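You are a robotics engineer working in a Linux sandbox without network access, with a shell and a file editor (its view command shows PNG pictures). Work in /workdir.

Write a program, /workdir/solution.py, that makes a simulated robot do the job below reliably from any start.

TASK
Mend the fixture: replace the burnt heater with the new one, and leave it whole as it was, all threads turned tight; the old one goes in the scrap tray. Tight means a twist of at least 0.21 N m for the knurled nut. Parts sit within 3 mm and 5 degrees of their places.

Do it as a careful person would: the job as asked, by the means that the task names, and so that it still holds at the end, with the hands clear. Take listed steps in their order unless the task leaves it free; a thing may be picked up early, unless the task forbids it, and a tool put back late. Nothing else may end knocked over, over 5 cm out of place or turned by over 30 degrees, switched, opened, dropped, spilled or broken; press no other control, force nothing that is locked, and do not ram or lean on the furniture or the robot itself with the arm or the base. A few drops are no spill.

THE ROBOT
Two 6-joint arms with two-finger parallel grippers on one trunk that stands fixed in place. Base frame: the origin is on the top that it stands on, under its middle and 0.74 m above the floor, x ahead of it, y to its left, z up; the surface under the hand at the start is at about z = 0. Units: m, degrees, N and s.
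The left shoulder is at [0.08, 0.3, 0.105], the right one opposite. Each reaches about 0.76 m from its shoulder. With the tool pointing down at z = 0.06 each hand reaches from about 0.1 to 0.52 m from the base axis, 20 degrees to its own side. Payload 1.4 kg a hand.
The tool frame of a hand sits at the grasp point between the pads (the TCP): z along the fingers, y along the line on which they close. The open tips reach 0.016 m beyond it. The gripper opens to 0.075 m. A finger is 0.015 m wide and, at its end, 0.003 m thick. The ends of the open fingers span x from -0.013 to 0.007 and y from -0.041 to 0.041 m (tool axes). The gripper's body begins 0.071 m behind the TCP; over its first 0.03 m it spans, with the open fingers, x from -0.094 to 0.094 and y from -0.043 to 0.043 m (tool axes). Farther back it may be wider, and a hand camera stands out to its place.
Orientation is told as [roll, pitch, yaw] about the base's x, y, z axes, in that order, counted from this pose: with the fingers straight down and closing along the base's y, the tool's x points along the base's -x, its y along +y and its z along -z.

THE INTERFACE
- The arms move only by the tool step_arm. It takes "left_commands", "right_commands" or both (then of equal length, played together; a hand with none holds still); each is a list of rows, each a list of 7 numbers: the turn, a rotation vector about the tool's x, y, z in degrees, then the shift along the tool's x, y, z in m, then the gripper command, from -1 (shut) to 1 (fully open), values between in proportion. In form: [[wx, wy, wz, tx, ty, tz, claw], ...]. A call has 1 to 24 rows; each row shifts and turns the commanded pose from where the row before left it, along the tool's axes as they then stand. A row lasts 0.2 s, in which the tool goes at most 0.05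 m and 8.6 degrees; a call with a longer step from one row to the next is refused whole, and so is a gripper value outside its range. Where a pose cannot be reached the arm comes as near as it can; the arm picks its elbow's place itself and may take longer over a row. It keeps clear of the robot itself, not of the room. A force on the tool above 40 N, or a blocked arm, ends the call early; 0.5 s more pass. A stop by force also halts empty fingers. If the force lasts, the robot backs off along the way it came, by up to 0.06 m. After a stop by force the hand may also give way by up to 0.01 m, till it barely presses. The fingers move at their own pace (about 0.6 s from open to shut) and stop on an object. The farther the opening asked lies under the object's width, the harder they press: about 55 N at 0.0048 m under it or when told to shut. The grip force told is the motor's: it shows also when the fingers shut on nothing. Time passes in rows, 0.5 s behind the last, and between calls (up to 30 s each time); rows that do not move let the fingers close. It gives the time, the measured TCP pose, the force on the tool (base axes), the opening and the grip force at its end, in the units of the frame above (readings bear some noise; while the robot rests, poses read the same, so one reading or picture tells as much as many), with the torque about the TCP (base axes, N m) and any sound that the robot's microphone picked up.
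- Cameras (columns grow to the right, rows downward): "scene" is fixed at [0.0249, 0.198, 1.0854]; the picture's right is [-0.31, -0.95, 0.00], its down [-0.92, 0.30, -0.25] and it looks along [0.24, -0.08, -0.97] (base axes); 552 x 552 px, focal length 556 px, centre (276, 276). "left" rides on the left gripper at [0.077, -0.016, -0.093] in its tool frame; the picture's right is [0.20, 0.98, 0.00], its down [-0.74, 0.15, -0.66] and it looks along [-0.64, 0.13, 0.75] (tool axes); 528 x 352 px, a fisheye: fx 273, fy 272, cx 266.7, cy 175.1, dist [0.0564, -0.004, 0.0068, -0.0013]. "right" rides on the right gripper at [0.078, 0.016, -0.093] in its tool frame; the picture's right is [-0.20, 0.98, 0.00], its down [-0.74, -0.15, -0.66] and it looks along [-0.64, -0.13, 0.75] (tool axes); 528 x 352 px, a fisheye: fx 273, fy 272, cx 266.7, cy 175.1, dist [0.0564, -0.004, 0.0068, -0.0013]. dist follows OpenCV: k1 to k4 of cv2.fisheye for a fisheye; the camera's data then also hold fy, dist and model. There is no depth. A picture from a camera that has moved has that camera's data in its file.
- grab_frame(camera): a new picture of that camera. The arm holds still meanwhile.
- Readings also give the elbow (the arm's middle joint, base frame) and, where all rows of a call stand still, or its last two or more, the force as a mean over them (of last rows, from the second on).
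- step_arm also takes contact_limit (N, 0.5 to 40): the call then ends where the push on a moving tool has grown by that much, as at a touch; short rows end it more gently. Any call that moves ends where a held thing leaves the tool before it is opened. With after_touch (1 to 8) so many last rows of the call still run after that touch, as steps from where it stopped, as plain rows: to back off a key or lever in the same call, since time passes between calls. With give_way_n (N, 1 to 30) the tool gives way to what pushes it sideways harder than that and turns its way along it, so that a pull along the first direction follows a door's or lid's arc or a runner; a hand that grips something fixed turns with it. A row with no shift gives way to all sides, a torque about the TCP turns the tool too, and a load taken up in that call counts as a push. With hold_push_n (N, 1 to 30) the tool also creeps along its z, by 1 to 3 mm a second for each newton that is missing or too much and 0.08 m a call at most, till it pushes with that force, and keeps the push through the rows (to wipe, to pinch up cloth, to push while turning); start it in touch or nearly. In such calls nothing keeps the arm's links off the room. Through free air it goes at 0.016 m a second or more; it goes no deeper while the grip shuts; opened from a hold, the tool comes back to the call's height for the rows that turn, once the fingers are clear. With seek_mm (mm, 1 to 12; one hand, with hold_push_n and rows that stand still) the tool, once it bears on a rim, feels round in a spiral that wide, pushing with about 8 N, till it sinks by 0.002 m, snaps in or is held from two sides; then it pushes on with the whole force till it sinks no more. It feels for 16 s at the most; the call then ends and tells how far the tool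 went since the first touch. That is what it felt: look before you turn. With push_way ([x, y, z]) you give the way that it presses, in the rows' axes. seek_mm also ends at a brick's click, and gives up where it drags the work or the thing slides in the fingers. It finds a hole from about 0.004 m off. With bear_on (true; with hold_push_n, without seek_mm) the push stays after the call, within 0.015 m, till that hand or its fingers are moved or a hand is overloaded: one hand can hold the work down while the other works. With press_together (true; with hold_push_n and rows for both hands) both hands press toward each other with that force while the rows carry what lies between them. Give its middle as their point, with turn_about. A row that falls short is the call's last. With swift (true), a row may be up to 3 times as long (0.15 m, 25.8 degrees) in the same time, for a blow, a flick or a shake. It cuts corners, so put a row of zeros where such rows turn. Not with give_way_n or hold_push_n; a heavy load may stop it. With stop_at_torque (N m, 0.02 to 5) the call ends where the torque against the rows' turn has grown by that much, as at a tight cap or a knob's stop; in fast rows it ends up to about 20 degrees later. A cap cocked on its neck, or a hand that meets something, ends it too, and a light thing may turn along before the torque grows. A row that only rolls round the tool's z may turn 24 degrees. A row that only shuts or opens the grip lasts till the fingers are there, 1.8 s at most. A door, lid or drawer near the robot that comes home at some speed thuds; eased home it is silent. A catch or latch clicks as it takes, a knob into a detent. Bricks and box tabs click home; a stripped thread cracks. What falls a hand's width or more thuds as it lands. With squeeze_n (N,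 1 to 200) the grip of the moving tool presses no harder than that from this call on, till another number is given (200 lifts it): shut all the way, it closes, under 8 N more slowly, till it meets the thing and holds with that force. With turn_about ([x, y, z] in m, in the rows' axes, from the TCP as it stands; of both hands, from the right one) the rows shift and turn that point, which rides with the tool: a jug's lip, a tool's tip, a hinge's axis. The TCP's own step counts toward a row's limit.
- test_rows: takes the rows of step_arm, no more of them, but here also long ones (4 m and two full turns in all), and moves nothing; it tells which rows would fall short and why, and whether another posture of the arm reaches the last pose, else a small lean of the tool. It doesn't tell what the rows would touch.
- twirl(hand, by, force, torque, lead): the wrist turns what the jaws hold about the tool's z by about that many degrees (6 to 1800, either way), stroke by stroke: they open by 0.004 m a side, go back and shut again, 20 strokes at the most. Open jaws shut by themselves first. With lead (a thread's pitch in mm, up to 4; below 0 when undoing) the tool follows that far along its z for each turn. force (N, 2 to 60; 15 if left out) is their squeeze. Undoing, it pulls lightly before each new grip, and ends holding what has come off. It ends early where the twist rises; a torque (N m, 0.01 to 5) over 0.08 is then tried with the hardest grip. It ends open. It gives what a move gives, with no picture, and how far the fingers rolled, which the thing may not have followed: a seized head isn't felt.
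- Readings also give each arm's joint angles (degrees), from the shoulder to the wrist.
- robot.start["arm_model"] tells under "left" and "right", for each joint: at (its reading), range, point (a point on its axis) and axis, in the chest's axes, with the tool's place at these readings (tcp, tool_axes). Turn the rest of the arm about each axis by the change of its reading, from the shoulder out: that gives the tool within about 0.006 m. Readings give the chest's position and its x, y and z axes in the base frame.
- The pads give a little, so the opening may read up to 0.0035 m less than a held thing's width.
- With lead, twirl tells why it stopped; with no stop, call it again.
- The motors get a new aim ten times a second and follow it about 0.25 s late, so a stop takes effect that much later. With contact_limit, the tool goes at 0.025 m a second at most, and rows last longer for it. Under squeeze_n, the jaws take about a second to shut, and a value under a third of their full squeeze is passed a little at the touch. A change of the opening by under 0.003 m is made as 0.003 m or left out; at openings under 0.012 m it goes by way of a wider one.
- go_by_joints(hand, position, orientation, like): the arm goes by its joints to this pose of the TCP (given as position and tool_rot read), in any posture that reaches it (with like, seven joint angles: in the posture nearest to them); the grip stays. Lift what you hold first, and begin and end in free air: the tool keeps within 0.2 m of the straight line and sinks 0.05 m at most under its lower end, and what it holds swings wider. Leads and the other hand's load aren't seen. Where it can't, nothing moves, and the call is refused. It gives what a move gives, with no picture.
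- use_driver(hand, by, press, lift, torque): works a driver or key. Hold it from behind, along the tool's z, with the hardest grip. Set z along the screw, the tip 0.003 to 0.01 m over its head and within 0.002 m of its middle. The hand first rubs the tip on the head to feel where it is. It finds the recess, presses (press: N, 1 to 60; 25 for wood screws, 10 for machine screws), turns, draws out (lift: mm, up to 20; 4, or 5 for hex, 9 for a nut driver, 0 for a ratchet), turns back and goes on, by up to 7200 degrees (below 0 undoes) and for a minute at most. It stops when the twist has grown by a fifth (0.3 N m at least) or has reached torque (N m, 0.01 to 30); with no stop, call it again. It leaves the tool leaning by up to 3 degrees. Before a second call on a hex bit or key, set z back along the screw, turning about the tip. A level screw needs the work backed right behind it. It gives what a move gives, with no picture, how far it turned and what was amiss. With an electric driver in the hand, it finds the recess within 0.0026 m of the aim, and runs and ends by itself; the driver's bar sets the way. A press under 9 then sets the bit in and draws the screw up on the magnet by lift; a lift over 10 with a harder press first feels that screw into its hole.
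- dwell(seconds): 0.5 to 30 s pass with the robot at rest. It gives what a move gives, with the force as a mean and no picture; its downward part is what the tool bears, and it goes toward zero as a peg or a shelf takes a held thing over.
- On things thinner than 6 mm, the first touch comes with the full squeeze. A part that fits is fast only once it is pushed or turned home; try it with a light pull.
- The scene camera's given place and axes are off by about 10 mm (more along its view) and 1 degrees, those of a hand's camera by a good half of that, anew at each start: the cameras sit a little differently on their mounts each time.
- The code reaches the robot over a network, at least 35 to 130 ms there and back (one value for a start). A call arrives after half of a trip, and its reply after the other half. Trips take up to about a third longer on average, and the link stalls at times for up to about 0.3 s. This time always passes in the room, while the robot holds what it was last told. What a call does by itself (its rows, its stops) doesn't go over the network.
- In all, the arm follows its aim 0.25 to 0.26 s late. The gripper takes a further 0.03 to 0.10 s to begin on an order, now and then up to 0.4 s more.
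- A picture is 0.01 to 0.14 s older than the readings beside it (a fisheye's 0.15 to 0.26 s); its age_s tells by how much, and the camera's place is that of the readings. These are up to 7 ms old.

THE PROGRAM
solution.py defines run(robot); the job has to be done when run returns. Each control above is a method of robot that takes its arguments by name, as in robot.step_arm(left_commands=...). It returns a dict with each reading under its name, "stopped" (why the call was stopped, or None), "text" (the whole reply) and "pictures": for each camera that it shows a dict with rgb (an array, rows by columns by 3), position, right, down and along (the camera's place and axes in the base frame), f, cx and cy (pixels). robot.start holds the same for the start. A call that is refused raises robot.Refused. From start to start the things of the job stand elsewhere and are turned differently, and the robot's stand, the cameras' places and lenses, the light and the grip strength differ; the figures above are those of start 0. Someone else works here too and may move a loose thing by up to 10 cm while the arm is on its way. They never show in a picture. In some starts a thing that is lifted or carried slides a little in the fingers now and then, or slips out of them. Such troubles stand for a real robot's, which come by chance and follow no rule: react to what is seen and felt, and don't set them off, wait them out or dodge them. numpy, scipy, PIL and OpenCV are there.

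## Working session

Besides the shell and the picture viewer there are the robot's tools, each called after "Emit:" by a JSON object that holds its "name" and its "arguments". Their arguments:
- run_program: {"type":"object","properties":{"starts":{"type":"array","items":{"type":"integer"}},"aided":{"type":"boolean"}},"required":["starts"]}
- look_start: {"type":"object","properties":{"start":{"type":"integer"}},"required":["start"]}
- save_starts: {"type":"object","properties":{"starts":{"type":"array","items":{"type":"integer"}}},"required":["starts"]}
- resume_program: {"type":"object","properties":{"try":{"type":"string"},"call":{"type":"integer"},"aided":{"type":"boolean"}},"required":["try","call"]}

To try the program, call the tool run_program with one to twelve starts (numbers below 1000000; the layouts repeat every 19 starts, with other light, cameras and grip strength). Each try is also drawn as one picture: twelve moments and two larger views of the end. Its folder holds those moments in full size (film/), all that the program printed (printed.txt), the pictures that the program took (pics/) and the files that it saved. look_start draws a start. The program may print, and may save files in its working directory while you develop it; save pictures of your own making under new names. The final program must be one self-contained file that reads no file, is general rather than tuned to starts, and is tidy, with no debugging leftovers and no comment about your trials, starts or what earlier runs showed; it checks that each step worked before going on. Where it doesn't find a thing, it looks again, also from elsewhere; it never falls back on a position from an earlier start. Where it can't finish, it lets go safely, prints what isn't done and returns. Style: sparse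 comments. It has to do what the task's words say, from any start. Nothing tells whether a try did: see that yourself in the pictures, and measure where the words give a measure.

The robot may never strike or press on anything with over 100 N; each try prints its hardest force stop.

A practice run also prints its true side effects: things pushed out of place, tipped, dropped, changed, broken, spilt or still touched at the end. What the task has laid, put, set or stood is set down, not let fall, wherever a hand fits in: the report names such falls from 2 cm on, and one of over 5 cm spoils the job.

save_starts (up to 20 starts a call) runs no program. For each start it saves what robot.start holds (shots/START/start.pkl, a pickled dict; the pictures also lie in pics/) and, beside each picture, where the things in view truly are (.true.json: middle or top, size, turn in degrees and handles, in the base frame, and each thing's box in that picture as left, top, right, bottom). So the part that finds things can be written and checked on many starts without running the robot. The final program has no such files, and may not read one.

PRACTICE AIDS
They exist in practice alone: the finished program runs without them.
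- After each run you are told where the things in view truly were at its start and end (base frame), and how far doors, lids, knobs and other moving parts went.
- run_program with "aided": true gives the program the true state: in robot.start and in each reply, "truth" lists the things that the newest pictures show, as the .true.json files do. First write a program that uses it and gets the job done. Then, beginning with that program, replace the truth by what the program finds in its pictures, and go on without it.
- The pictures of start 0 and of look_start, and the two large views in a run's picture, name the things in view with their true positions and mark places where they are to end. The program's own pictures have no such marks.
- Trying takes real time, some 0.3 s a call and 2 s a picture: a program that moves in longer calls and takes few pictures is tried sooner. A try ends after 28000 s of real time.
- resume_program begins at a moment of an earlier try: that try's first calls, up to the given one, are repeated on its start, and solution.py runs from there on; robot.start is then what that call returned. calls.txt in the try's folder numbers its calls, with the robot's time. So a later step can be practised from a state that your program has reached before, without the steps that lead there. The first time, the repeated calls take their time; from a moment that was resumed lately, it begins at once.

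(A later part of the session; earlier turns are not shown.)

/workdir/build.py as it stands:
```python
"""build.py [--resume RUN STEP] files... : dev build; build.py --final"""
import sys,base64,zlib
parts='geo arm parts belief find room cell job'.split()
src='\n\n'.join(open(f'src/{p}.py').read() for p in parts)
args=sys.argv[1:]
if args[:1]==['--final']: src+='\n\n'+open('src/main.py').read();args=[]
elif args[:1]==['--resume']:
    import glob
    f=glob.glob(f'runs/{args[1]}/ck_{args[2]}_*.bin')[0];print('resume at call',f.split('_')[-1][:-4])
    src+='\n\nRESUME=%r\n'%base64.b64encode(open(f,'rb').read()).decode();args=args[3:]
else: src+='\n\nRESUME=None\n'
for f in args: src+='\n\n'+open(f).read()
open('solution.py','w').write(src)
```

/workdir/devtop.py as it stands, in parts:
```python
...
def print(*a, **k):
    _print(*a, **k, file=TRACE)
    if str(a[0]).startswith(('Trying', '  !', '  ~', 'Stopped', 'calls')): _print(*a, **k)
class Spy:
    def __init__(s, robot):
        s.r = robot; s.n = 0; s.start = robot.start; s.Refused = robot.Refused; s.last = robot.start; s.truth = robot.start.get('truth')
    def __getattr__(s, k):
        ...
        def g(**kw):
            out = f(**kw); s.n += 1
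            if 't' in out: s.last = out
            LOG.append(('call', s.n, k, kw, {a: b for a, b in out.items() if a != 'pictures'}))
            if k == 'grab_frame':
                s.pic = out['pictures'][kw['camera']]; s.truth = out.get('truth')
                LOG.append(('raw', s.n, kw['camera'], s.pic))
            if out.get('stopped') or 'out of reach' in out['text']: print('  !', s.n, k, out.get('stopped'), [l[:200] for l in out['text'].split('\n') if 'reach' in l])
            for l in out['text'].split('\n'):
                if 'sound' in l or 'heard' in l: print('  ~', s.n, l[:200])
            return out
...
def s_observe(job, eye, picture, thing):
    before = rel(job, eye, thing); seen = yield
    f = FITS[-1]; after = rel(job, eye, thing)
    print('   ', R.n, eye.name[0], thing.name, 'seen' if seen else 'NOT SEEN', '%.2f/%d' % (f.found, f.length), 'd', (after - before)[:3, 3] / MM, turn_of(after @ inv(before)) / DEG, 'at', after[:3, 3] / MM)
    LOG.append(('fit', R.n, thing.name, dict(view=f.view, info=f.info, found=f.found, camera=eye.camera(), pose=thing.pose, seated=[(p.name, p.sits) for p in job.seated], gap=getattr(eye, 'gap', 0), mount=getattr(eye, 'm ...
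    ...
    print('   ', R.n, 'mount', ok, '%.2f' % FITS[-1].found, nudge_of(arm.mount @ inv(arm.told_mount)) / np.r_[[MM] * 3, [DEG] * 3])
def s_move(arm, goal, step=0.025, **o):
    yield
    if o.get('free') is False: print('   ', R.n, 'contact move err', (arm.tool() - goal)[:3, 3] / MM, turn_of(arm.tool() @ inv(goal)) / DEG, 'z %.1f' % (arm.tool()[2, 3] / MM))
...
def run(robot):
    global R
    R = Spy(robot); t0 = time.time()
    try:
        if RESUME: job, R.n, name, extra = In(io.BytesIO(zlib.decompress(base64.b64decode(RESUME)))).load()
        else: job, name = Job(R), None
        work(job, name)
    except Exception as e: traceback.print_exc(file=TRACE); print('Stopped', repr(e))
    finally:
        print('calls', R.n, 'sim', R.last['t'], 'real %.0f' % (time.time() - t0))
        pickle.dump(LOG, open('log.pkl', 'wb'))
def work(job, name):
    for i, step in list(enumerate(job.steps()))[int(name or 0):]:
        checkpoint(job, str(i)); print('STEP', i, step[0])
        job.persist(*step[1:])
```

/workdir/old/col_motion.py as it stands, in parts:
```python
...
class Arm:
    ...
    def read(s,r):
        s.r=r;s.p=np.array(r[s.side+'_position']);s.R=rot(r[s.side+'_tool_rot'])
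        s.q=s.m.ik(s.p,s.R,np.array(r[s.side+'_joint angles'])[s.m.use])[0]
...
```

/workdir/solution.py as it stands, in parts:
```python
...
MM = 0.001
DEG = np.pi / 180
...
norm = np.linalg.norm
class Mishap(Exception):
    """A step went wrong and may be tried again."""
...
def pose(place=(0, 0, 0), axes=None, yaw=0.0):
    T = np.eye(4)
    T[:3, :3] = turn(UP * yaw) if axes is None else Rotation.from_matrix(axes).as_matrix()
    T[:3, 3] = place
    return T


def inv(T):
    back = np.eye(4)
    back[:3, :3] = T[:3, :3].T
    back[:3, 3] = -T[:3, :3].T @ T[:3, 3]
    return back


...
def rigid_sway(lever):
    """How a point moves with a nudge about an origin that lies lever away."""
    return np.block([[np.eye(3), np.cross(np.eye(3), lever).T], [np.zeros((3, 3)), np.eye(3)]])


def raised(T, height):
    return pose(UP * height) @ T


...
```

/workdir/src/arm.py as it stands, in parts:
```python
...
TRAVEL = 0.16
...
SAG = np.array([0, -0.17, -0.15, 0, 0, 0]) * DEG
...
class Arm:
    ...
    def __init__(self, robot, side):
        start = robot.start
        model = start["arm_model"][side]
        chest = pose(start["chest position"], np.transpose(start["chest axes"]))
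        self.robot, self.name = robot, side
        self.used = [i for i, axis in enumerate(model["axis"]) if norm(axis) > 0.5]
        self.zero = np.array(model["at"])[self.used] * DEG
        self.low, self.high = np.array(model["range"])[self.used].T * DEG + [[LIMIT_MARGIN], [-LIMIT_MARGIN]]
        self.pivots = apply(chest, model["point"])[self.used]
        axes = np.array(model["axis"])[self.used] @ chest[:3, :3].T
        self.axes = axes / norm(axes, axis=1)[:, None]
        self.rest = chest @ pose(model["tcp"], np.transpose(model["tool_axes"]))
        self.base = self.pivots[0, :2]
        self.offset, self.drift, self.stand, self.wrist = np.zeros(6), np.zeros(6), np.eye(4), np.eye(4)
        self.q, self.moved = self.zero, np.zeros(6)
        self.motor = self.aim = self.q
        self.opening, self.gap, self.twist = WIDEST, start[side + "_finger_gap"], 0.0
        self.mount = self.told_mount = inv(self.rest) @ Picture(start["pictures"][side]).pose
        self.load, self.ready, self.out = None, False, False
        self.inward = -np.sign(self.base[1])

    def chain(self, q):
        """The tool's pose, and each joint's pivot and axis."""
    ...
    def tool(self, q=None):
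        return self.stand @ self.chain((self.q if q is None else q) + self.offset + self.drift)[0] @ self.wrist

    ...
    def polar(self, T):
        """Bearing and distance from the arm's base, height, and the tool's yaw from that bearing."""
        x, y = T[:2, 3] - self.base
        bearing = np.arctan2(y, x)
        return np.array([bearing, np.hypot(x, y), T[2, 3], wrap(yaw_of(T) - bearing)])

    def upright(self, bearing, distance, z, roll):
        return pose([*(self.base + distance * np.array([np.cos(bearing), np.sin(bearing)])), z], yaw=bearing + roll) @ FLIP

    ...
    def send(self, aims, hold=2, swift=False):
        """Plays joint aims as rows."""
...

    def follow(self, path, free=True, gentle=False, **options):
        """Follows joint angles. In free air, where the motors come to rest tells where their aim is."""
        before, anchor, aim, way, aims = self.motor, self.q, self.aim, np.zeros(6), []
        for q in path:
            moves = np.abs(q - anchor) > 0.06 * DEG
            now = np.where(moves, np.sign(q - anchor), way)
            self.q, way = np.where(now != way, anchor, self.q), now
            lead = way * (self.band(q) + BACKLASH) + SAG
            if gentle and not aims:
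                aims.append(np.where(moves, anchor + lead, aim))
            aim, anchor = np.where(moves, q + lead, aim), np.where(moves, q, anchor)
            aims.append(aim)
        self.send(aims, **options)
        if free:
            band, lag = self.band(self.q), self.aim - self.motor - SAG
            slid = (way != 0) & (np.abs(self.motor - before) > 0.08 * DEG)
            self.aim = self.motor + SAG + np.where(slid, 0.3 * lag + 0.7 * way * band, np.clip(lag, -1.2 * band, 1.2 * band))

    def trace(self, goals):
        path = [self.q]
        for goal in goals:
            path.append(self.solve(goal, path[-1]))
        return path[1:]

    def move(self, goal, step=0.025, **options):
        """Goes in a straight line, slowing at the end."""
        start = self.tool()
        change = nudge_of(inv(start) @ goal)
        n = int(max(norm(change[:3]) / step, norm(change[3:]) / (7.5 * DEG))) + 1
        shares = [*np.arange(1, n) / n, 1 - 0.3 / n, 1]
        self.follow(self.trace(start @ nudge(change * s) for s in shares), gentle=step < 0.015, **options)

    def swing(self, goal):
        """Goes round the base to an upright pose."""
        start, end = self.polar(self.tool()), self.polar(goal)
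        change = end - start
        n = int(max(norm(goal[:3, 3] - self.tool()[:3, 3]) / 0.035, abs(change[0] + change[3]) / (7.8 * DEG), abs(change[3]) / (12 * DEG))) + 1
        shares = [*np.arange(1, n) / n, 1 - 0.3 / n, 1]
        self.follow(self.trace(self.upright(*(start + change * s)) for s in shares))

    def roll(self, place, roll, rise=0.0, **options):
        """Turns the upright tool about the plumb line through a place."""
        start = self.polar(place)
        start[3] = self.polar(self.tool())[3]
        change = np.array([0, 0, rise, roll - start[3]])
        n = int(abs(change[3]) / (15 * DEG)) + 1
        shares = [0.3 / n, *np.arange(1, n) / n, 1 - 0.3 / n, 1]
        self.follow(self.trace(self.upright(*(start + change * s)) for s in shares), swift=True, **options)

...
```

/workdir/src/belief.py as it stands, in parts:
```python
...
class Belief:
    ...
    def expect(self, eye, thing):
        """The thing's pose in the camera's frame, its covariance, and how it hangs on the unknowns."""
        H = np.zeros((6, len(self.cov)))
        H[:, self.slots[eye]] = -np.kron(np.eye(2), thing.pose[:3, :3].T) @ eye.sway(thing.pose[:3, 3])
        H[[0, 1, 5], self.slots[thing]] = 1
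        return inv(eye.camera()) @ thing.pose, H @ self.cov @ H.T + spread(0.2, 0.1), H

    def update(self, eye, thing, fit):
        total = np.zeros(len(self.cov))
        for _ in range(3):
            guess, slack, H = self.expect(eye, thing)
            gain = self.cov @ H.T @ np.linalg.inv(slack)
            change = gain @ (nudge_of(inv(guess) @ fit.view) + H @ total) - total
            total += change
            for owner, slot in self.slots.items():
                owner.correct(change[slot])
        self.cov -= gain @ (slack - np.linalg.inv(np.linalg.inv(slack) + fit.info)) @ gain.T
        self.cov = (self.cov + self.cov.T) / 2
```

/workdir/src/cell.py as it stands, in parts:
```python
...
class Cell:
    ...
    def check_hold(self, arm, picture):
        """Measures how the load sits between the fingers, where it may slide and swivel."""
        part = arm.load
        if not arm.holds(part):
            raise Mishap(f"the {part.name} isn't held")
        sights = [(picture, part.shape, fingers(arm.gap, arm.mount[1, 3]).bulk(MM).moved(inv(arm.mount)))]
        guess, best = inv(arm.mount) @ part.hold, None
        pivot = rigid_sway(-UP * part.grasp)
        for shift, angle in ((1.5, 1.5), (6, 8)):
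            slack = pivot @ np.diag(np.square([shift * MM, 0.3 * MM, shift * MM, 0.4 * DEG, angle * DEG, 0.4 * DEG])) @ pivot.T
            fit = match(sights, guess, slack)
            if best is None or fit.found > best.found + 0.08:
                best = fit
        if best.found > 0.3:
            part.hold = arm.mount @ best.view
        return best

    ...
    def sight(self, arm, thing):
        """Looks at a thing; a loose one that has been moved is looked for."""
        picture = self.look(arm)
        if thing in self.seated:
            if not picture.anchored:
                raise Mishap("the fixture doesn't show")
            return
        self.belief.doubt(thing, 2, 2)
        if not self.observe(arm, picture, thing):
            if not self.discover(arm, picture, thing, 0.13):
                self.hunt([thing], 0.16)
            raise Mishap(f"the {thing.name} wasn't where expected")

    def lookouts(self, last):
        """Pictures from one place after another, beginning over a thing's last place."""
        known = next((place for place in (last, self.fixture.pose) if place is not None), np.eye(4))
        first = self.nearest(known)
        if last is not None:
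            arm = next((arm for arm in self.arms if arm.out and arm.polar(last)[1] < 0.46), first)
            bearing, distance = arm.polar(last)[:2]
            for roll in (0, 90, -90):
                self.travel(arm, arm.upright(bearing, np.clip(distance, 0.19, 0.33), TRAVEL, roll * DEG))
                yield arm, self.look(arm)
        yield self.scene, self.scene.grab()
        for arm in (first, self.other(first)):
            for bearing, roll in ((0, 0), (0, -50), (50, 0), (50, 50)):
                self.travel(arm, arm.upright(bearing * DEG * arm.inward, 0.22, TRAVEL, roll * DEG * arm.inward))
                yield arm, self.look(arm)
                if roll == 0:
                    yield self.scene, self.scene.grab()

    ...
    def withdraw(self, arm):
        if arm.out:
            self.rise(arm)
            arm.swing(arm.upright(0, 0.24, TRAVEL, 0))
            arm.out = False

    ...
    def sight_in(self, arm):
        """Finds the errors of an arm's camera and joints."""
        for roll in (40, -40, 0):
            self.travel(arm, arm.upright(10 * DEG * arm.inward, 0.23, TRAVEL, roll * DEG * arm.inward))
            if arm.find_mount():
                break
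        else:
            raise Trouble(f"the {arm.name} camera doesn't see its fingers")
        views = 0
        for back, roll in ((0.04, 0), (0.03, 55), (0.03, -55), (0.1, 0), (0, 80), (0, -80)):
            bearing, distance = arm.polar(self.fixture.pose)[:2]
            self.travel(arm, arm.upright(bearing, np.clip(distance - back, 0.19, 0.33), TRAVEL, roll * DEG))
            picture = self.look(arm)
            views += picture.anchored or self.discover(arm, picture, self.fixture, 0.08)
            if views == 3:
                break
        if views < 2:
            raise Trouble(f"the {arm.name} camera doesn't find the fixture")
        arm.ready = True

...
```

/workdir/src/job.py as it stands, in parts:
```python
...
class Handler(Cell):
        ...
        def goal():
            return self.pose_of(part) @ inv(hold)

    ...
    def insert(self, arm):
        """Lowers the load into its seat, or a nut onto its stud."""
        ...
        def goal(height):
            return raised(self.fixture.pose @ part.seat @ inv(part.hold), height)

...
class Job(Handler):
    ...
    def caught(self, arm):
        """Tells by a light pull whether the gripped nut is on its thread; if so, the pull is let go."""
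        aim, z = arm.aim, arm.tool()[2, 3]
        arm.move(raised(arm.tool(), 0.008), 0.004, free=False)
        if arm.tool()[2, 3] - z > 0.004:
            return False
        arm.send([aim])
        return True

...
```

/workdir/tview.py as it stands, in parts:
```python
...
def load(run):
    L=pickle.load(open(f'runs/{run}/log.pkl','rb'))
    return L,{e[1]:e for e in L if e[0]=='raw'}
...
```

View /workdir/v/a.png

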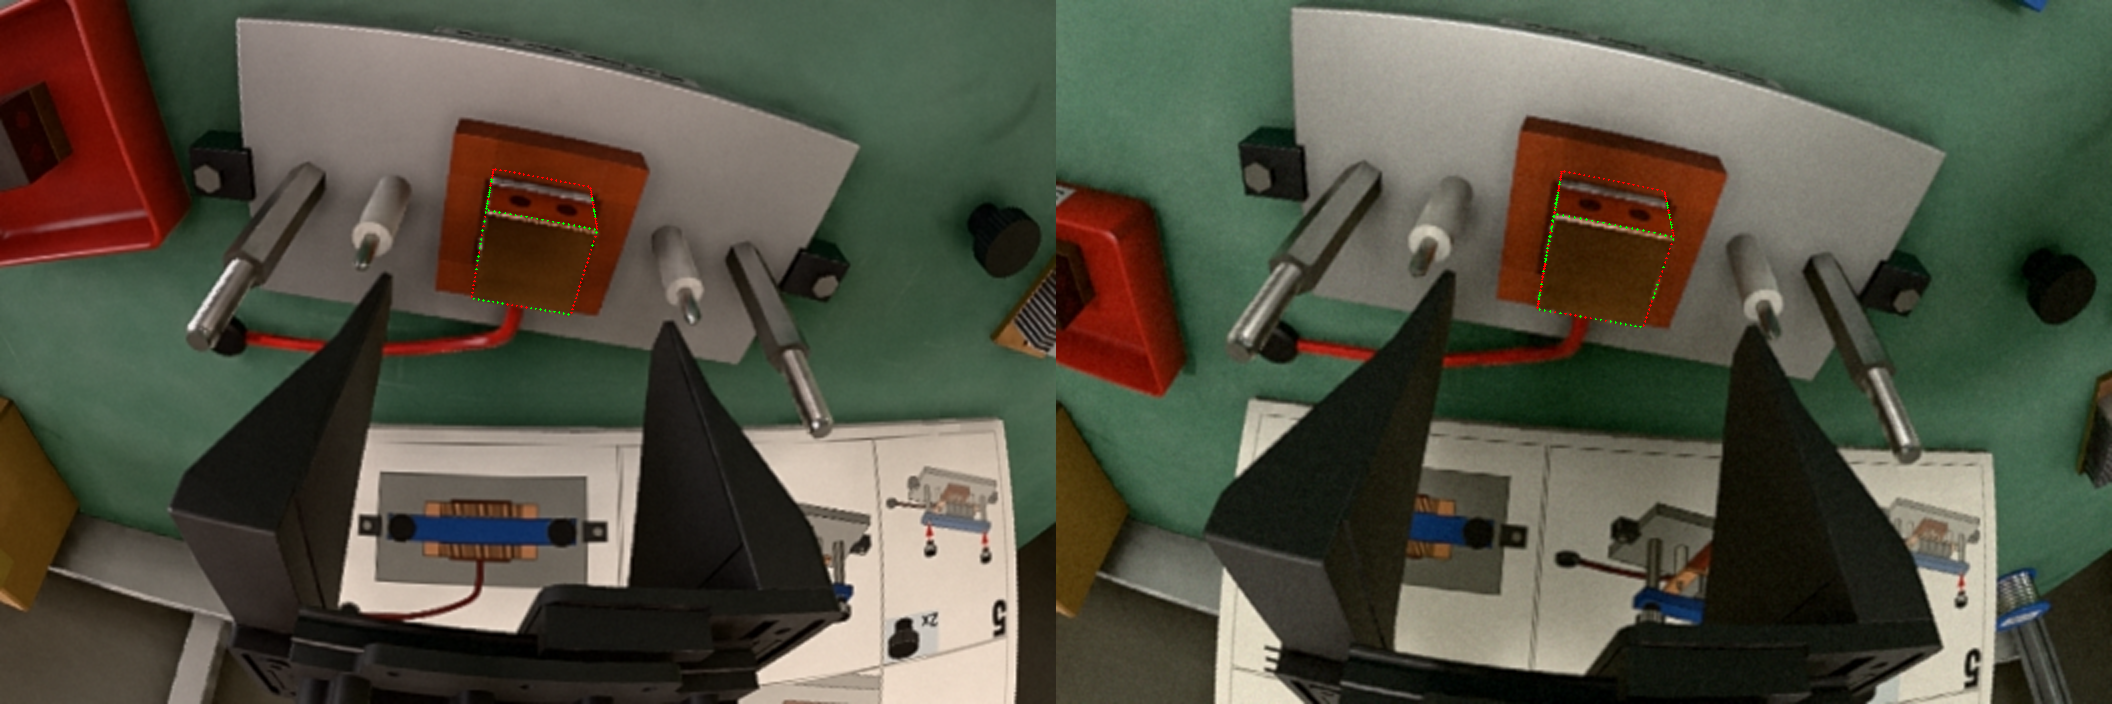

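```bash
cd /workdir && python3 - <<'E'
import re
def sub(f,a,b):
    s=open(f).read();assert s.count(a)==1,(f,a,s.count(a));open(f,'w').write(s.replace(a,b))
sub('src/arm.py','''        self.inward = -np.sign(self.base[1])
''','''        self.inward = -np.sign(self.base[1])
        self.corridor = np.clip(self.polar(self.rest)[1] - 0.07, 0.175, 0.27)
''')
sub('src/arm.py','''    def follow(self, path, free=True, gentle=False, **options):''','''    def follow(self, path, free=True, gentle=False, swift=False):''')
sub('src/arm.py','''        self.send(aims, **options)
        if free:
            band, lag = self.band(self.q), self.aim - self.motor - SAG
            slid = (way != 0) & (np.abs(self.motor - before) > 0.08 * DEG)
            self.aim = self.motor + SAG + np.where(slid, 0.3 * lag + 0.7 * way * band, np.clip(lag, -1.2 * band, 1.2 * band))
''','''        self.send(aims, swift=swift)
        if free:
            band, lag = self.band(self.q), self.aim - self.motor - SAG
            slid = (way != 0) & (np.abs(self.motor - before) > 0.08 * DEG)
            most = 0.25 * DEG + 0.1 * norm(self.motor - before)
            self.aim = self.aim + np.clip(np.where(slid, 0.7 * (way * band - lag), np.clip(lag, -1.2 * band, 1.2 * band) - lag), -most, most)
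''')
sub('src/arm.py','def move(self, goal, step=0.025, **options):','def move(self, goal, step=0.025, free=True):')
sub('src/arm.py','for s in shares), gentle=step < 0.015, **options)','for s in shares), free, gentle=step < 0.015)')
sub('src/arm.py','def roll(self, place, roll, rise=0.0, **options):','def roll(self, place, roll, rise=0.0, free=True):')
sub('src/arm.py','for s in shares), swift=True, **options)','for s in shares), free, swift=True)')
sub('src/arm.py','''        """Goes round the base to an upright pose."""
        start, end = self.polar(self.tool()), self.polar(goal)
        change = end - start
        n = int(max(norm(goal[:3, 3] - self.tool()[:3, 3]) / 0.035, abs(change[0] + change[3]) / (7.8 * DEG), abs(change[3]) / (12 * DEG))) + 1
        shares = [*np.arange(1, n) / n, 1 - 0.3 / n, 1]
        self.follow(self.trace(self.upright(*(start + change * s)) for s in shares))
''','''        """Goes round the base to an upright pose, drawn in if the way is long."""
        stops = [self.polar(self.tool()), self.polar(goal)]
        if abs(stops[1][0] - stops[0][0]) > 15 * DEG:
            stops[1:1] = [np.minimum(stop, [np.inf, self.corridor, np.inf, np.inf]) for stop in stops]
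        path = stops[:1]
        for start, end in zip(stops, stops[1:]):
            bearing, distance, z, roll = end - start
            n = max(norm([bearing * end[1], distance, z]) / 0.035, abs(bearing + roll) / (7.8 * DEG), abs(roll) / (12 * DEG))
            path += list(np.linspace(start, end, int(np.ceil(n)) + 1)[1:])
        path.insert(-1, 0.3 * path[-2:][0] + 0.7 * path[-1])
        self.follow(self.trace(self.upright(*stop) for stop in path[1:]))
''')
sub('src/cell.py','arm.swing(arm.upright(0, 0.24, TRAVEL, 0))','arm.swing(arm.upright(0, min(0.24, arm.corridor), TRAVEL, 0))')
sub('src/cell.py','arm.upright(10 * DEG * arm.inward, 0.23, TRAVEL','arm.upright(10 * DEG * arm.inward, min(0.23, arm.corridor), TRAVEL')
sub('src/cell.py','arm.upright(bearing * DEG * arm.inward, 0.22, TRAVEL','arm.upright(bearing * DEG * arm.inward, min(0.22, arm.corridor), TRAVEL')
sub('src/cell.py','''            if not picture.anchored:
                raise Mishap("the fixture doesn't show")
''','''            if not picture.anchored and self.belief.vagueness(arm, self.fixture) > 3.5 * MM:
                raise Mishap("the fixture doesn't show")
''')
sub('src/cell.py','''        if best.found > 0.3:
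            return inv(self.fixture.pose)''','''        if best.found > 0.2:
            return inv(self.fixture.pose)''')
sub('src/belief.py','''    def update(self, eye, thing, fit):''','''    def vagueness(self, arm, thing):
        """How well the fingers' place is known against a thing."""
        _, slack, _ = self.expect(arm, thing)
        lever = rigid_sway((inv(thing.pose) @ arm.tool())[:3, 3])[:3]
        return np.trace(lever @ slack @ lever.T) ** 0.5

    def update(self, eye, thing, fit):''')
sub('src/job.py','''        arm.move(raised(arm.tool(), 0.008), 0.004, free=False)
        if arm.tool()[2, 3] - z > 0.004:''','''        arm.move(raised(arm.tool(), 0.014), 0.004, free=False)
        if arm.tool()[2, 3] - z > 0.005:''')
sub('devtop.py','''def s_move(arm, goal, step=0.025, **o):''','''def s_move(arm, goal, step=0.025, **o):''')
sub('devtop.py',''''at', after[:3, 3] / MM)''',''''at', after[:3, 3] / MM, 'v %.1f' % (job.belief.vagueness(eye, thing) / MM) if eye in job.arms else '')''')
sub('devtop.py','''            if out.get('stopped') or''','''            if k == 'grab_frame' and s.watch:
                s.watch -= 1; print('  ! truth', [(t['name'], t.get('centre'), t['yaw'], t.get('tilt')) for t in s.truth or [] if any(w in t['name'] for w in s.what)])
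            if 'left the tool' in (out.get('stopped') or ''):
                s.what = [a.load.name for a in s.job.arms if a.load]; s.watch = 1 if s.what else 0
                print('  ! at', [(a.load.name, out[a.name + '_position']) for a in s.job.arms if a.load])
            if out.get('stopped') or''')
sub('devtop.py','s.truth = robot.start.get(\'truth\')','s.truth = robot.start.get(\'truth\'); s.watch = 0')
sub('devtop.py','        work(job, name)\n','        R.job = job; work(job, name)\n')
E
python3 build.py devtop.py && python3 -c "import ast;ast.parse(open('solution.py').read())" && cp solution.py old/dev017.py
```

```text
(no output)
```

Emit:
{"name": "run_program", "arguments": {"starts": [22,24,27,31,35,36,37,40,45,51,54,56], "aided": true}}

```text
start 22: the program ran to its end; ended at 517 s after 271 calls; force stops 0; side effects: none; picture: runs/017_start22/film.png
truly, at the start (base frame, m): new heater middle [0.344, -0.393, 0.014], turned 176.0 degrees; sample heat sink middle [0.35, -0.25, 0.059], turned -90.0 degrees; load bar middle [0.35, -0.25, 0.079], turned -90.0 degrees; knurled nut middle [0.35, -0.17, 0.097], turned -90.0 degrees; knurled nut middle [0.35, -0.33, 0.097], turned -90.0 degrees; mend scrap top [0.318, -0.509, 0.004], turned 89.0 degrees; fixture leaflet middle [0.581, -0.164, 0.133], turned -85.0 degrees; scrap tray middle [0.318, -0.509, 0.014], turned 89.0 degrees; solder spool middle [0.64, 0.24, 0.02], turned -70.0 degrees
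truly, at the end (base frame, m): new heater middle [0.344, -0.393, 0.014], turned 176.0 degrees; sample heat sink middle [0.35, -0.25, 0.06], turned -90.0 degrees; load bar middle [0.205, -0.471, 0.006], turned 89.0 degrees; knurled nut middle [0.339, -0.055, 0.012], turned -72.0 degrees; knurled nut middle [0.227, -0.153, 0.012], turned -27.0 degrees; mend scrap top [0.318, -0.509, 0.004], turned 89.0 degrees; scrap tray middle [0.318, -0.509, 0.014], turned 89.0 degrees; fixture leaflet middle [0.581, -0.164, 0.133], turned -85.0 degrees
  ! at [('heat sink', [0.3513, -0.2434, 0.1059])]
  ! 238 step_arm stopped in row 6 (right hand): the held thing left the tool; the commanded pose is now the measured one []
Trying again: stopped in row 6 (right hand): the held thing left the tool; the commanded pose is now the measured one
  ! truth [('sample heat sink', [0.35, -0.25, 0.06], -90.0, 0)]
Stopped Trouble("can't find the heat sink")
calls 271 sim 517.0 real 468

start 24: the program ran to its end; ended at 1289 s after 717 calls; force stops 0; side effects: none; picture: runs/017_start24/film.png
truly, at the start (base frame, m): new heater middle [0.167, 0.074, 0.014], turned -157.0 degrees; sample heat sink middle [0.35, 0.05, 0.059], turned -90.0 degrees; load bar middle [0.35, 0.05, 0.079], turned -90.0 degrees; knurled nut middle [0.35, 0.13, 0.097], turned -90.0 degrees; knurled nut middle [0.35, -0.03, 0.097], turned -90.0 degrees; mend scrap top [0.375, -0.143, 0.004], turned 33.0 degrees; fixture leaflet middle [0.553, 0.211, 0.133], turned -85.0 degrees; scrap tray middle [0.375, -0.143, 0.014], turned 33.0 degrees; wipe carton middle [0.615, -0.39, 0.055], turned -94.0 degrees
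truly, at the end (base frame, m): sample heat sink middle [0.351, 0.05, 0.06], turned -90.0 degrees; load bar middle [0.35, 0.05, 0.079], turned -90.0 degrees; knurled nut middle [0.35, 0.13, 0.097], turned -38.0 degrees; knurled nut middle [0.35, -0.03, 0.097], turned 16.0 degrees; burnt heater middle [0.372, -0.143, 0.018], turned -148.0 degrees; mend scrap top [0.375, -0.143, 0.004], turned 33.0 degrees; scrap tray middle [0.375, -0.143, 0.014], turned 33.0 degrees; fixture leaflet middle [0.553, 0.211, 0.133], turned -85.0 degrees; wipe carton middle [0.615, -0.39, 0.055], turned -94.0 degrees
calls 717 sim 1289.1 real 1082

start 27: the program ran to its end; ended at 1207 s after 646 calls; force stops 0; side effects: none; picture: runs/017_start27/film.png
truly, at the start (base frame, m): new heater middle [0.363, -0.48, 0.014], turned 65.0 degrees; sample heat sink middle [0.35, -0.2, 0.059], turned -90.0 degrees; load bar middle [0.35, -0.2, 0.079], turned -90.0 degrees; knurled nut middle [0.35, -0.12, 0.097], turned -90.0 degrees; knurled nut middle [0.35, -0.28, 0.097], turned -90.0 degrees; mend scrap top [0.228, -0.352, 0.004], turned -172.0 degrees; scrap tray middle [0.228, -0.352, 0.014], turned -172.0 degrees; solder spool middle [0.64, 0.29, 0.02], turned -70.0 degrees; fixture leaflet middle [0.54, -0.052, 0.133], turned -78.0 degrees; wipe carton middle [0.615, -0.64, 0.055], turned -94.0 degrees
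truly, at the end (base frame, m): sample heat sink middle [0.35, -0.2, 0.06], turned -90.0 degrees; load bar middle [0.349, -0.2, 0.079], turned -90.0 degrees; knurled nut middle [0.35, -0.12, 0.097], turned -25.0 degrees; knurled nut middle [0.35, -0.28, 0.097], turned 42.0 degrees; burnt heater middle [0.225, -0.351, 0.018], turned -84.0 degrees; mend scrap top [0.228, -0.352, 0.004], turned -172.0 degrees; scrap tray middle [0.228, -0.352, 0.014], turned -172.0 degrees; solder spool middle [0.64, 0.29, 0.02], turned -70.0 degrees; fixture leaflet middle [0.54, -0.052, 0.133], turned -78.0 degrees
calls 646 sim 1206.9 real 999

start 31: the program ran to its end; ended at 1824 s after 1063 calls; force stops 0; side effects: mend nut0 is still touched; picture: runs/017_start31/film.png
truly, at the start (base frame, m): new heater middle [0.108, -0.047, 0.014], turned 0.0 degrees; sample heat sink middle [0.35, 0.05, 0.059], turned -90.0 degrees; load bar middle [0.35, 0.05, 0.079], turned -90.0 degrees; knurled nut middle [0.35, 0.13, 0.097], turned -90.0 degrees; knurled nut middle [0.35, -0.03, 0.097], turned -90.0 degrees; mend scrap top [0.4, -0.205, 0.004], turned -90.0 degrees; scrap tray middle [0.4, -0.205, 0.014], turned -90.0 degrees; fixture leaflet middle [0.582, 0.155, 0.133], turned -92.0 degrees; wipe carton middle [0.615, -0.39, 0.055], turned -94.0 degrees; solder spool middle [0.64, 0.54, 0.02], turned -70.0 degrees
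truly, at the end (base frame, m): new heater middle [0.35, 0.05, 0.032], turned 90.0 degrees; sample heat sink middle [0.35, 0.051, 0.06], turned -90.0 degrees; load bar middle [0.351, 0.051, 0.079], turned -90.0 degrees; knurled nut middle [0.352, 0.128, 0.118], turned -5.0 degrees; knurled nut middle [0.35, -0.03, 0.097], turned 34.0 degrees; burnt heater middle [0.399, -0.205, 0.018], turned -180.0 degrees; mend scrap top [0.4, -0.205, 0.004], turned -90.0 degrees; scrap tray middle [0.4, -0.205, 0.014], turned -90.0 degrees; fixture leaflet middle [0.582, 0.155, 0.133], turned -92.0 degrees; wipe carton middle [0.615, -0.39, 0.055], turned -94.0 degrees
  ! at [('heat sink', [0.2655, 0.3144, 0.0541])]
  ! 257 step_arm stopped in row 8 (left hand): the held thing left the tool; the commanded pose is now the measured one []
Trying again: stopped in row 8 (left hand): the held thing left the tool; the commanded pose is now the measured one
  ! truth [('sample heat sink', [0.269, 0.316, 0.014], 13.0, 0)]
Trying again: the nut doesn't go in
Trying again: the nut doesn't go in
Trying again: the nut doesn't go in
Trying again: the nut doesn't go in
Trying again: the nut's thread hasn't caught
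Trying again: the nut doesn't go in
Trying again: the nut doesn't go in
Trying again: the nut doesn't go in
Stopped Trouble('too many mishaps')
calls 1063 sim 1823.5 real 1589

start 35: the program ran to its end; ended at 1082 s after 612 calls; force stops 0; side effects: none; picture: runs/017_start35/film.png
truly, at the start (base frame, m): new heater middle [0.267, -0.476, 0.014], turned 145.0 degrees; sample heat sink middle [0.35, -0.25, 0.059], turned -90.0 degrees; load bar middle [0.35, -0.25, 0.079], turned -90.0 degrees; knurled nut middle [0.35, -0.17, 0.097], turned -90.0 degrees; knurled nut middle [0.35, -0.33, 0.097], turned -90.0 degrees; mend scrap top [0.4, -0.505, 0.004], turned -90.0 degrees; scrap tray middle [0.4, -0.505, 0.014], turned -90.0 degrees; fixture leaflet middle [0.562, -0.106, 0.133], turned -78.0 degrees; solder spool middle [0.64, 0.24, 0.02], turned -70.0 degrees
truly, at the end (base frame, m): new heater middle [0.35, -0.25, 0.032], turned -180.0 degrees; sample heat sink middle [0.35, -0.25, 0.06], turned -90.0 degrees; load bar middle [0.35, -0.25, 0.079], turned -90.0 degrees; knurled nut middle [0.35, -0.17, 0.097], turned -8.0 degrees; knurled nut middle [0.35, -0.33, 0.097], turned -12.0 degrees; burnt heater middle [0.404, -0.504, 0.018], turned -89.0 degrees; mend scrap top [0.4, -0.505, 0.004], turned -90.0 degrees; solder spool middle [0.64, 0.24, 0.02], turned -70.0 degrees; scrap tray middle [0.4, -0.505, 0.014], turned -90.0 degrees; fixture leaflet middle [0.562, -0.106, 0.133], turned -78.0 degrees
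calls 612 sim 1082.0 real 936

start 36: the program ran to its end; ended at 1210 s after 651 calls; force stops 0; side effects: none; picture: runs/017_start36/film.png
truly, at the start (base frame, m): new heater middle [0.162, -0.497, 0.014], turned -44.0 degrees; sample heat sink middle [0.35, -0.2, 0.059], turned -90.0 degrees; load bar middle [0.35, -0.2, 0.079], turned -90.0 degrees; knurled nut middle [0.35, -0.12, 0.097], turned -90.0 degrees; knurled nut middle [0.35, -0.28, 0.097], turned -90.0 degrees; mend scrap top [0.325, -0.473, 0.004], turned 91.0 degrees; scrap tray middle [0.325, -0.473, 0.014], turned 91.0 degrees; fixture leaflet middle [0.571, -0.14, 0.133], turned -79.0 degrees; solder spool middle [0.64, 0.29, 0.02], turned -70.0 degrees; wipe carton middle [0.615, -0.64, 0.055], turned -94.0 degrees
truly, at the end (base frame, m): sample heat sink middle [0.35, -0.199, 0.06], turned -90.0 degrees; load bar middle [0.35, -0.201, 0.079], turned -90.0 degrees; knurled nut middle [0.35, -0.12, 0.097], turned -6.0 degrees; knurled nut middle [0.35, -0.28, 0.097], turned 29.0 degrees; burnt heater middle [0.323, -0.472, 0.018], turned -88.0 degrees; mend scrap top [0.325, -0.473, 0.004], turned 91.0 degrees; scrap tray middle [0.325, -0.473, 0.014], turned 91.0 degrees; solder spool middle [0.64, 0.29, 0.02], turned -70.0 degrees; fixture leaflet middle [0.571, -0.14, 0.133], turned -79.0 degrees
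calls 651 sim 1209.5 real 1007

start 37: the program ran to its end; ended at 1185 s after 667 calls; force stops 0; side effects: none; picture: runs/017_start37/film.png
truly, at the start (base frame, m): new heater middle [0.402, -0.381, 0.014], turned -102.0 degrees; sample heat sink middle [0.318, -0.035, 0.059], turned -45.0 degrees; load bar middle [0.318, -0.035, 0.079], turned -45.0 degrees; knurled nut middle [0.262, 0.021, 0.097], turned -45.0 degrees; knurled nut middle [0.375, -0.092, 0.097], turned -45.0 degrees; burnt heater middle [0.318, -0.035, 0.032], turned -45.0 degrees; mend scrap top [0.406, -0.211, 0.004], turned 90.0 degrees; scrap tray middle [0.406, -0.211, 0.014], turned 90.0 degrees; fixture leaflet middle [0.479, 0.142, 0.133], turned -43.0 degrees; solder spool middle [0.177, 0.516, 0.02], turned -25.0 degrees; wipe carton middle [0.817, -0.159, 0.055], turned -49.0 degrees
truly, at the end (base frame, m): new heater middle [0.319, -0.036, 0.032], turned -45.0 degrees; sample heat sink middle [0.318, -0.036, 0.06], turned -45.0 degrees; load bar middle [0.318, -0.036, 0.079], turned -45.0 degrees; knurled nut middle [0.262, 0.021, 0.097], turned 17.0 degrees; knurled nut middle [0.375, -0.092, 0.097], turned 79.0 degrees; burnt heater middle [0.406, -0.212, 0.018], turned -89.0 degrees; mend scrap top [0.406, -0.211, 0.004], turned 90.0 degrees; scrap tray middle [0.406, -0.211, 0.014], turned 90.0 degrees; fixture leaflet middle [0.479, 0.142, 0.133], turned -43.0 degrees; solder spool middle [0.177, 0.516, 0.02], turned -25.0 degrees
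calls 667 sim 1184.5 real 1028

start 40: the program ran to its end; ended at 1454 s after 811 calls; force stops 0; side effects: none; picture: runs/017_start40/film.png
truly, at the start (base frame, m): new heater middle [0.132, -0.037, 0.014], turned 103.0 degrees; sample heat sink middle [0.3, 0.1, 0.059], turned -90.0 degrees; load bar middle [0.3, 0.1, 0.079], turned -90.0 degrees; knurled nut middle [0.3, 0.18, 0.097], turned -90.0 degrees; knurled nut middle [0.3, 0.02, 0.097], turned -90.0 degrees; mend scrap top [0.35, -0.155, 0.004], turned -90.0 degrees; fixture leaflet middle [0.511, 0.162, 0.133], turned -84.0 degrees; wipe carton middle [0.565, -0.34, 0.055], turned -94.0 degrees; scrap tray middle [0.35, -0.155, 0.014], turned -90.0 degrees; solder spool middle [0.59, 0.59, 0.02], turned -70.0 degrees
truly, at the end (base frame, m): sample heat sink middle [0.301, 0.1, 0.06], turned -90.0 degrees; load bar middle [0.3, 0.099, 0.079], turned -90.0 degrees; knurled nut middle [0.3, 0.18, 0.097], turned -51.0 degrees; knurled nut middle [0.3, 0.02, 0.097], turned 25.0 degrees; burnt heater middle [0.352, -0.155, 0.018], turned -90.0 degrees; mend scrap top [0.35, -0.155, 0.004], turned -90.0 degrees; scrap tray middle [0.35, -0.155, 0.014], turned -90.0 degrees; fixture leaflet middle [0.511, 0.162, 0.133], turned -84.0 degrees; wipe carton middle [0.565, -0.34, 0.055], turned -94.0 degrees
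Trying again: the new heater doesn't go in
calls 811 sim 1454.0 real 1282

start 45: the program ran to its end; ended at 1336 s after 765 calls; force stops 0; side effects: none; picture: runs/017_start45/film.png
truly, at the start (base frame, m): new heater middle [0.189, 0.075, 0.014], turned -61.0 degrees; sample heat sink middle [0.3, 0.1, 0.059], turned -90.0 degrees; load bar middle [0.3, 0.1, 0.079], turned -90.0 degrees; knurled nut middle [0.3, 0.18, 0.097], turned -90.0 degrees; knurled nut middle [0.3, 0.02, 0.097], turned -90.0 degrees; mend scrap top [0.35, -0.155, 0.004], turned -90.0 degrees; wipe carton middle [0.565, -0.34, 0.055], turned -94.0 degrees; scrap tray middle [0.35, -0.155, 0.014], turned -90.0 degrees; fixture leaflet middle [0.514, 0.194, 0.133], turned -79.0 degrees
truly, at the end (base frame, m): sample heat sink middle [0.3, 0.101, 0.06], turned -90.0 degrees; load bar middle [0.3, 0.101, 0.079], turned -90.0 degrees; knurled nut middle [0.3, 0.18, 0.097], turned -21.0 degrees; knurled nut middle [0.3, 0.02, 0.097], turned 18.0 degrees; burnt heater middle [0.35, -0.157, 0.018], turned 90.0 degrees; mend scrap top [0.35, -0.155, 0.004], turned -90.0 degrees; scrap tray middle [0.35, -0.155, 0.014], turned -90.0 degrees; wipe carton middle [0.565, -0.34, 0.055], turned -94.0 degrees; fixture leaflet middle [0.514, 0.194, 0.133], turned -79.0 degrees
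Trying again: the heat sink wasn't where expected
calls 765 sim 1336.1 real 1152

start 51: the program ran to its end; ended at 1461 s after 834 calls; force stops 0; side effects: none; picture: runs/017_start51/film.png
truly, at the start (base frame, m): new heater middle [0.259, -0.414, 0.014], turned 122.0 degrees; sample heat sink middle [0.3, -0.25, 0.059], turned -90.0 degrees; load bar middle [0.3, -0.25, 0.079], turned -90.0 degrees; knurled nut middle [0.3, -0.17, 0.097], turned -90.0 degrees; knurled nut middle [0.3, -0.33, 0.097], turned -90.0 degrees; burnt heater middle [0.3, -0.25, 0.032], turned -90.0 degrees; mend scrap top [0.35, -0.505, 0.004], turned -90.0 degrees; solder spool middle [0.59, 0.24, 0.02], turned -70.0 degrees; scrap tray middle [0.35, -0.505, 0.014], turned -90.0 degrees; fixture leaflet middle [0.514, -0.098, 0.133], turned -81.0 degrees
truly, at the end (base frame, m): new heater middle [0.301, -0.251, 0.032], turned -180.0 degrees; sample heat sink middle [0.3, -0.251, 0.06], turned -90.0 degrees; load bar middle [0.3, -0.25, 0.079], turned -90.0 degrees; knurled nut middle [0.3, -0.17, 0.097], turned -8.0 degrees; knurled nut middle [0.3, -0.33, 0.097], turned 12.0 degrees; burnt heater middle [0.348, -0.502, 0.018], turned -90.0 degrees; mend scrap top [0.35, -0.505, 0.004], turned -90.0 degrees; solder spool middle [0.59, 0.24, 0.02], turned -70.0 degrees; scrap tray middle [0.35, -0.505, 0.014], turned -90.0 degrees; fixture leaflet middle [0.514, -0.098, 0.133], turned -81.0 degrees
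Trying again: the new heater doesn't sit right
Trying again: the new heater doesn't sit right
Trying again: the new heater doesn't go in
calls 834 sim 1460.6 real 1268

start 54: the program ran to its end; ended at 1119 s after 620 calls; force stops 0; side effects: none; picture: runs/017_start54/film.png
truly, at the start (base frame, m): new heater middle [0.267, -0.476, 0.014], turned 145.0 degrees; sample heat sink middle [0.35, -0.25, 0.059], turned -90.0 degrees; load bar middle [0.35, -0.25, 0.079], turned -90.0 degrees; knurled nut middle [0.35, -0.17, 0.097], turned -90.0 degrees; knurled nut middle [0.35, -0.33, 0.097], turned -90.0 degrees; mend scrap top [0.4, -0.505, 0.004], turned -90.0 degrees; scrap tray middle [0.4, -0.505, 0.014], turned -90.0 degrees; fixture leaflet middle [0.562, -0.106, 0.133], turned -78.0 degrees; solder spool middle [0.64, 0.24, 0.02], turned -70.0 degrees
truly, at the end (base frame, m): sample heat sink middle [0.35, -0.251, 0.06], turned -90.0 degrees; load bar middle [0.349, -0.251, 0.079], turned -90.0 degrees; knurled nut middle [0.35, -0.17, 0.097], turned -37.0 degrees; knurled nut middle [0.35, -0.33, 0.097], turned -6.0 degrees; burnt heater middle [0.404, -0.504, 0.018], turned -90.0 degrees; mend scrap top [0.4, -0.505, 0.004], turned -90.0 degrees; solder spool middle [0.64, 0.24, 0.02], turned -70.0 degrees; scrap tray middle [0.4, -0.505, 0.014], turned -90.0 degrees; fixture leaflet middle [0.562, -0.106, 0.133], turned -78.0 degrees
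calls 620 sim 1119.0 real 954

start 56: the program ran to its end; ended at 627 s after 341 calls; force stops 0; side effects: none; picture: runs/017_start56/film.png
truly, at the start (base frame, m): new heater middle [0.402, -0.381, 0.014], turned -102.0 degrees; sample heat sink middle [0.318, -0.035, 0.059], turned -45.0 degrees; load bar middle [0.318, -0.035, 0.079], turned -45.0 degrees; knurled nut middle [0.262, 0.021, 0.097], turned -45.0 degrees; knurled nut middle [0.375, -0.092, 0.097], turned -45.0 degrees; burnt heater middle [0.318, -0.035, 0.032], turned -45.0 degrees; mend scrap top [0.406, -0.211, 0.004], turned 90.0 degrees; scrap tray middle [0.406, -0.211, 0.014], turned 90.0 degrees; fixture leaflet middle [0.479, 0.142, 0.133], turned -43.0 degrees; solder spool middle [0.177, 0.516, 0.02], turned -25.0 degrees; wipe carton middle [0.817, -0.159, 0.055], turned -49.0 degrees
truly, at the end (base frame, m): new heater middle [0.318, -0.035, 0.032], turned -45.0 degrees; sample heat sink middle [0.362, -0.524, 0.014], turned 179.0 degrees; load bar middle [0.272, -0.372, 0.006], turned 134.0 degrees; knurled nut middle [0.226, -0.147, 0.012], turned -66.0 degrees; knurled nut middle [0.285, -0.205, 0.012], turned -71.0 degrees; burnt heater middle [0.404, -0.21, 0.018], turned -89.0 degrees; mend scrap top [0.406, -0.211, 0.004], turned 90.0 degrees; scrap tray middle [0.406, -0.211, 0.014], turned 90.0 degrees; fixture leaflet middle [0.467, 0.174, 0.133], turned -45.0 degrees
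  ! at [('new heater', [0.3198, -0.0316, 0.0714])]
  ! 309 step_arm stopped in row 12 (right hand): the held thing left the tool; the commanded pose is now the measured one []
Trying again: stopped in row 12 (right hand): the held thing left the tool; the commanded pose is now the measured one
  ! truth [('new heater', [0.318, -0.035, 0.032], -45.0, 0)]
Stopped Trouble("can't find the new heater")
calls 341 sim 626.8 real 562
```

```bash
cd /workdir && awk '/STEP 10/,0' runs/017_start31/trace.txt | cut -c1-150 | head -64; grep -h mount runs/017_start31/trace.txt
```

```text
STEP 10 screw on a nut
544 966s TAKE nut left
    548 l fixture seen 0.64/402 d [-0.7  0.3  0.2] [-0.1  0.  -0.1] at [194.5   3.9 158.8] v 1.0
    548 l nut seen 0.76/40 d [-0.1  0.1  0. ] [ 0. -0.  0.] at [  0.   -0.7 158.8] v 0.9
    550 l fixture seen 0.60/317 d [-0.   0.7 -0.2] [ 0.1 -0.1 -0.1] at [195.    5.2  51.1] v 0.8
    550 l nut seen 0.68/68 d [-0.1  0.  -0.1] [-0.  -0.  -0.8] at [-1.3 -0.5 51. ] v 0.6
    552 settled in 1 [-0.4 -0.4 -0.8] [ 0.2 -0.3 -0.3]
    554 l fixture seen 0.68/237 d [-0.2 -0.1  0.1] [-0.1  0.1 -0. ] at [195.7   3.2  22.5] v 0.8
    554 l nut seen 0.44/84 d [ 0.1 -0.1 -0.1] [-0.  -0.  -0.3] at [ 0.5  0.6 22.5] v 0.6
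    555 settled in 1 [0.3 0.5 0.3] [-0.2 -0.3 -0. ]
    558 contact move err [ 0.8 -0.3 -0.2] [0.  0.1 0. ] z 34.1
    560 hold 0.44/65 [ 0.5  0.  21.9] [ 0.   0.8 -0. ]
    560 l fixture seen 0.64/322 d [ 0.2  0.3 -0.5] [ 0.  -0.1  0.1] at [195.4   2.6  42.8] v 0.8
560 988s INSERT nut
    563 hold 0.51/64 [ 0.6  0.  21.9] [ 0.   0.5 -0. ]
    563 l fixture seen 0.58/217 d [ 0.5 -0.5  0.2] [-0.2 -0.1 -0. ] at [ 79.   -1.1 159.1] v 0.8
    565 hold 0.44/65 [ 0.8  0.1 21.7] [-0.   0.2 -0. ]
    565 l fixture seen 0.60/225 d [-0.5  0.1 -0.6] [ 0.   0.  -0.1] at [ 80.1  -1.3 132.2] v 0.7
    570 settled in 4 [-0.  -0.1 -2.2] [ 0.3  0.2 -0. ]
    571 hold 0.44/64 [ 0.5  0.1 22. ] [-0.  -0.3 -0. ]
    571 l fixture seen 0.64/233 d [0.3 0.1 0.1] [-0.   0.   0.1] at [ 79.6  -1.1 119.4] v 0.7
    575 settled in 4 [ 0.6 -0.3 -0. ] [ 0.3 -0.6 -0.2]
    576 contact move err [ 1.1 -1.4  6.4] [-0.6 -0.2 -0.3] z 118.0
    579 contact move err [ 1.5 -0.9 -0.2] [ 0.1 -0.3 -0.2] z 125.5
    581 hold 0.53/58 [-6.4 -0.4 21.4] [ -0.  -24.3   0. ]
    581 l fixture seen 0.59/236 d [-0.4  0.2 -0.5] [ 0.  -0.  -0.1] at [ 79.   -1.8 132.3] v 0.7
    586 settled in 4 [-1.   0.3 -0.1] [0.2 0.3 0.2]
    587 hold 0.51/59 [-6.4 -0.5 21.3] [ 0.  -0.3  0. ]
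    587 l fixture seen 0.51/186 d [ 0.1 -1.1  0.6] [-0.4  0.  -0. ] at [ 82.5  -2.2 123.5] v 0.7
    590 settled in 3 [ 0.2 -0.  -0.4] [ 0.  -0.1 -0.1]
    591 contact move err [-0.4 -1.2  7.3] [-1.1  0.4  0.4] z 119.0
    594 contact move err [-1.1 -0.6  1.2] [-0.1  0.1  0. ] z 127.0
    596 hold 0.51/58 [-6.5 -0.6 21.3] [ 0.  0. -0.]
    596 l fixture seen 0.53/183 d [0.1 0.  0.4] [-0.1 -0.1 -0.1] at [ 82.1  -1.6 133.6] v 0.8
    597 settled in 0 [-0.1  0.2  0.5] [-0.1 -0.2  0.1]
    598 hold 0.51/56 [-6.4 -0.6 21.1] [ 0.  -0.1 -0. ]
    598 l fixture seen 0.54/186 d [-0.1  0.5  0.2] [ 0.  -0.1 -0.1] at [ 82.2  -2.  122.9] v 0.7
    602 settled in 4 [-1.1  0.3  0.1] [0.  0.1 0. ]
    603 contact move err [-0.8  0.3  8.2] [-0.6  0.3  0.5] z 119.8
    606 contact move err [ 0.5 -1.3  0.4] [-0.3  0.2 -0. ] z 126.0
    608 hold 0.50/56 [-6.4 -0.6 21.1] [ 0.  -0.2 -0. ]
    608 l fixture seen 0.51/185 d [ 0.1 -0.3 -0.5] [-0.1 -0.2 -0. ] at [ 81.2  -3.6 132.6] v 0.7
    613 settled in 4 [-0.1 -0.2 -0.9] [-0.2  0.4  0.5]
    614 hold 0.52/55 [-6.5 -0.6 21.2] [ 0. -0. -0.]
    614 l fixture seen 0.58/187 d [-0.1  0.   0. ] [ 0.  -0.   0.1] at [ 81.8  -2.6 121.3] v 0.7
    618 settled in 4 [-0.3  0.1 -0.6] [-0.4  0.1  0.3]
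    619 contact move err [ 0.4 -0.2  7.6] [-0.5  0.1  0.4] z 119.4
    622 contact move err [-0.6 -0.6  1.2] [-0.4 -0.   0.1] z 127.0
Trying again: the nut doesn't go in
624 1097s INSERT nut
    626 hold 0.50/56 [-6.5 -0.6 21.2] [ 0.  0. -0.]
    626 l fixture seen 0.58/215 d [-0.3  0.4 -0. ] [ 0.1 -0.   0. ] at [ 81.3  -1.8 157.3] v 0.8
    628 hold 0.52/57 [-6.4 -0.6 21. ] [ 0.  -0.2 -0. ]
    628 l fixture seen 0.55/185 d [ 0.6 -0.9  0.4] [-0.4 -0.1 -0.1] at [ 83.2  -3.8 132.5] v 0.8
    630 settled in 1 [-0.1  0.1  0. ] [-0.6 -0.3 -0.2]
    631 hold 0.52/56 [-6.5 -0.6 21.2] [ 0.   0.1 -0. ]
    631 l fixture seen 0.53/186 d [-0.5  0.4  0.3] [-0.   0.  -0.1] at [ 81.7  -2.1 122.2] v 0.7
    634 settled in 3 [-0.  -0.1 -0.1] [-0.4 -0.2  0.1]
    635 contact move err [ 0.4 -0.8  8.5] [-0.6 -0.   0.3] z 120.2
    638 contact move err [ 0.8 -1.   1. ] [-0.  -0.2  0.3] z 126.7
    640 hold 0.50/56 [-6.4 -0.6 21.1] [ 0.   0.1 -0. ]
    640 l fixture seen 0.57/186 d [ 0.2 -0.4 -0.2] [-0.1 -0.1 -0. ] at [ 81.9  -2.7 129.8] v 0.7
    645 settled in 4 [-0.   0.3  0.2] [-0.1 -0.4 -0.4]
    646 hold 0.52/56 [-6.4 -0.6 21.1] [ 0.  -0.1 -0. ]
    11 mount True 0.79 [-0.8  0.4  0.8  0.3  0.4  0.3]
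    28 mount True 0.73 [-6.3  1.   6.8  0.3  0.6  0.3]
```

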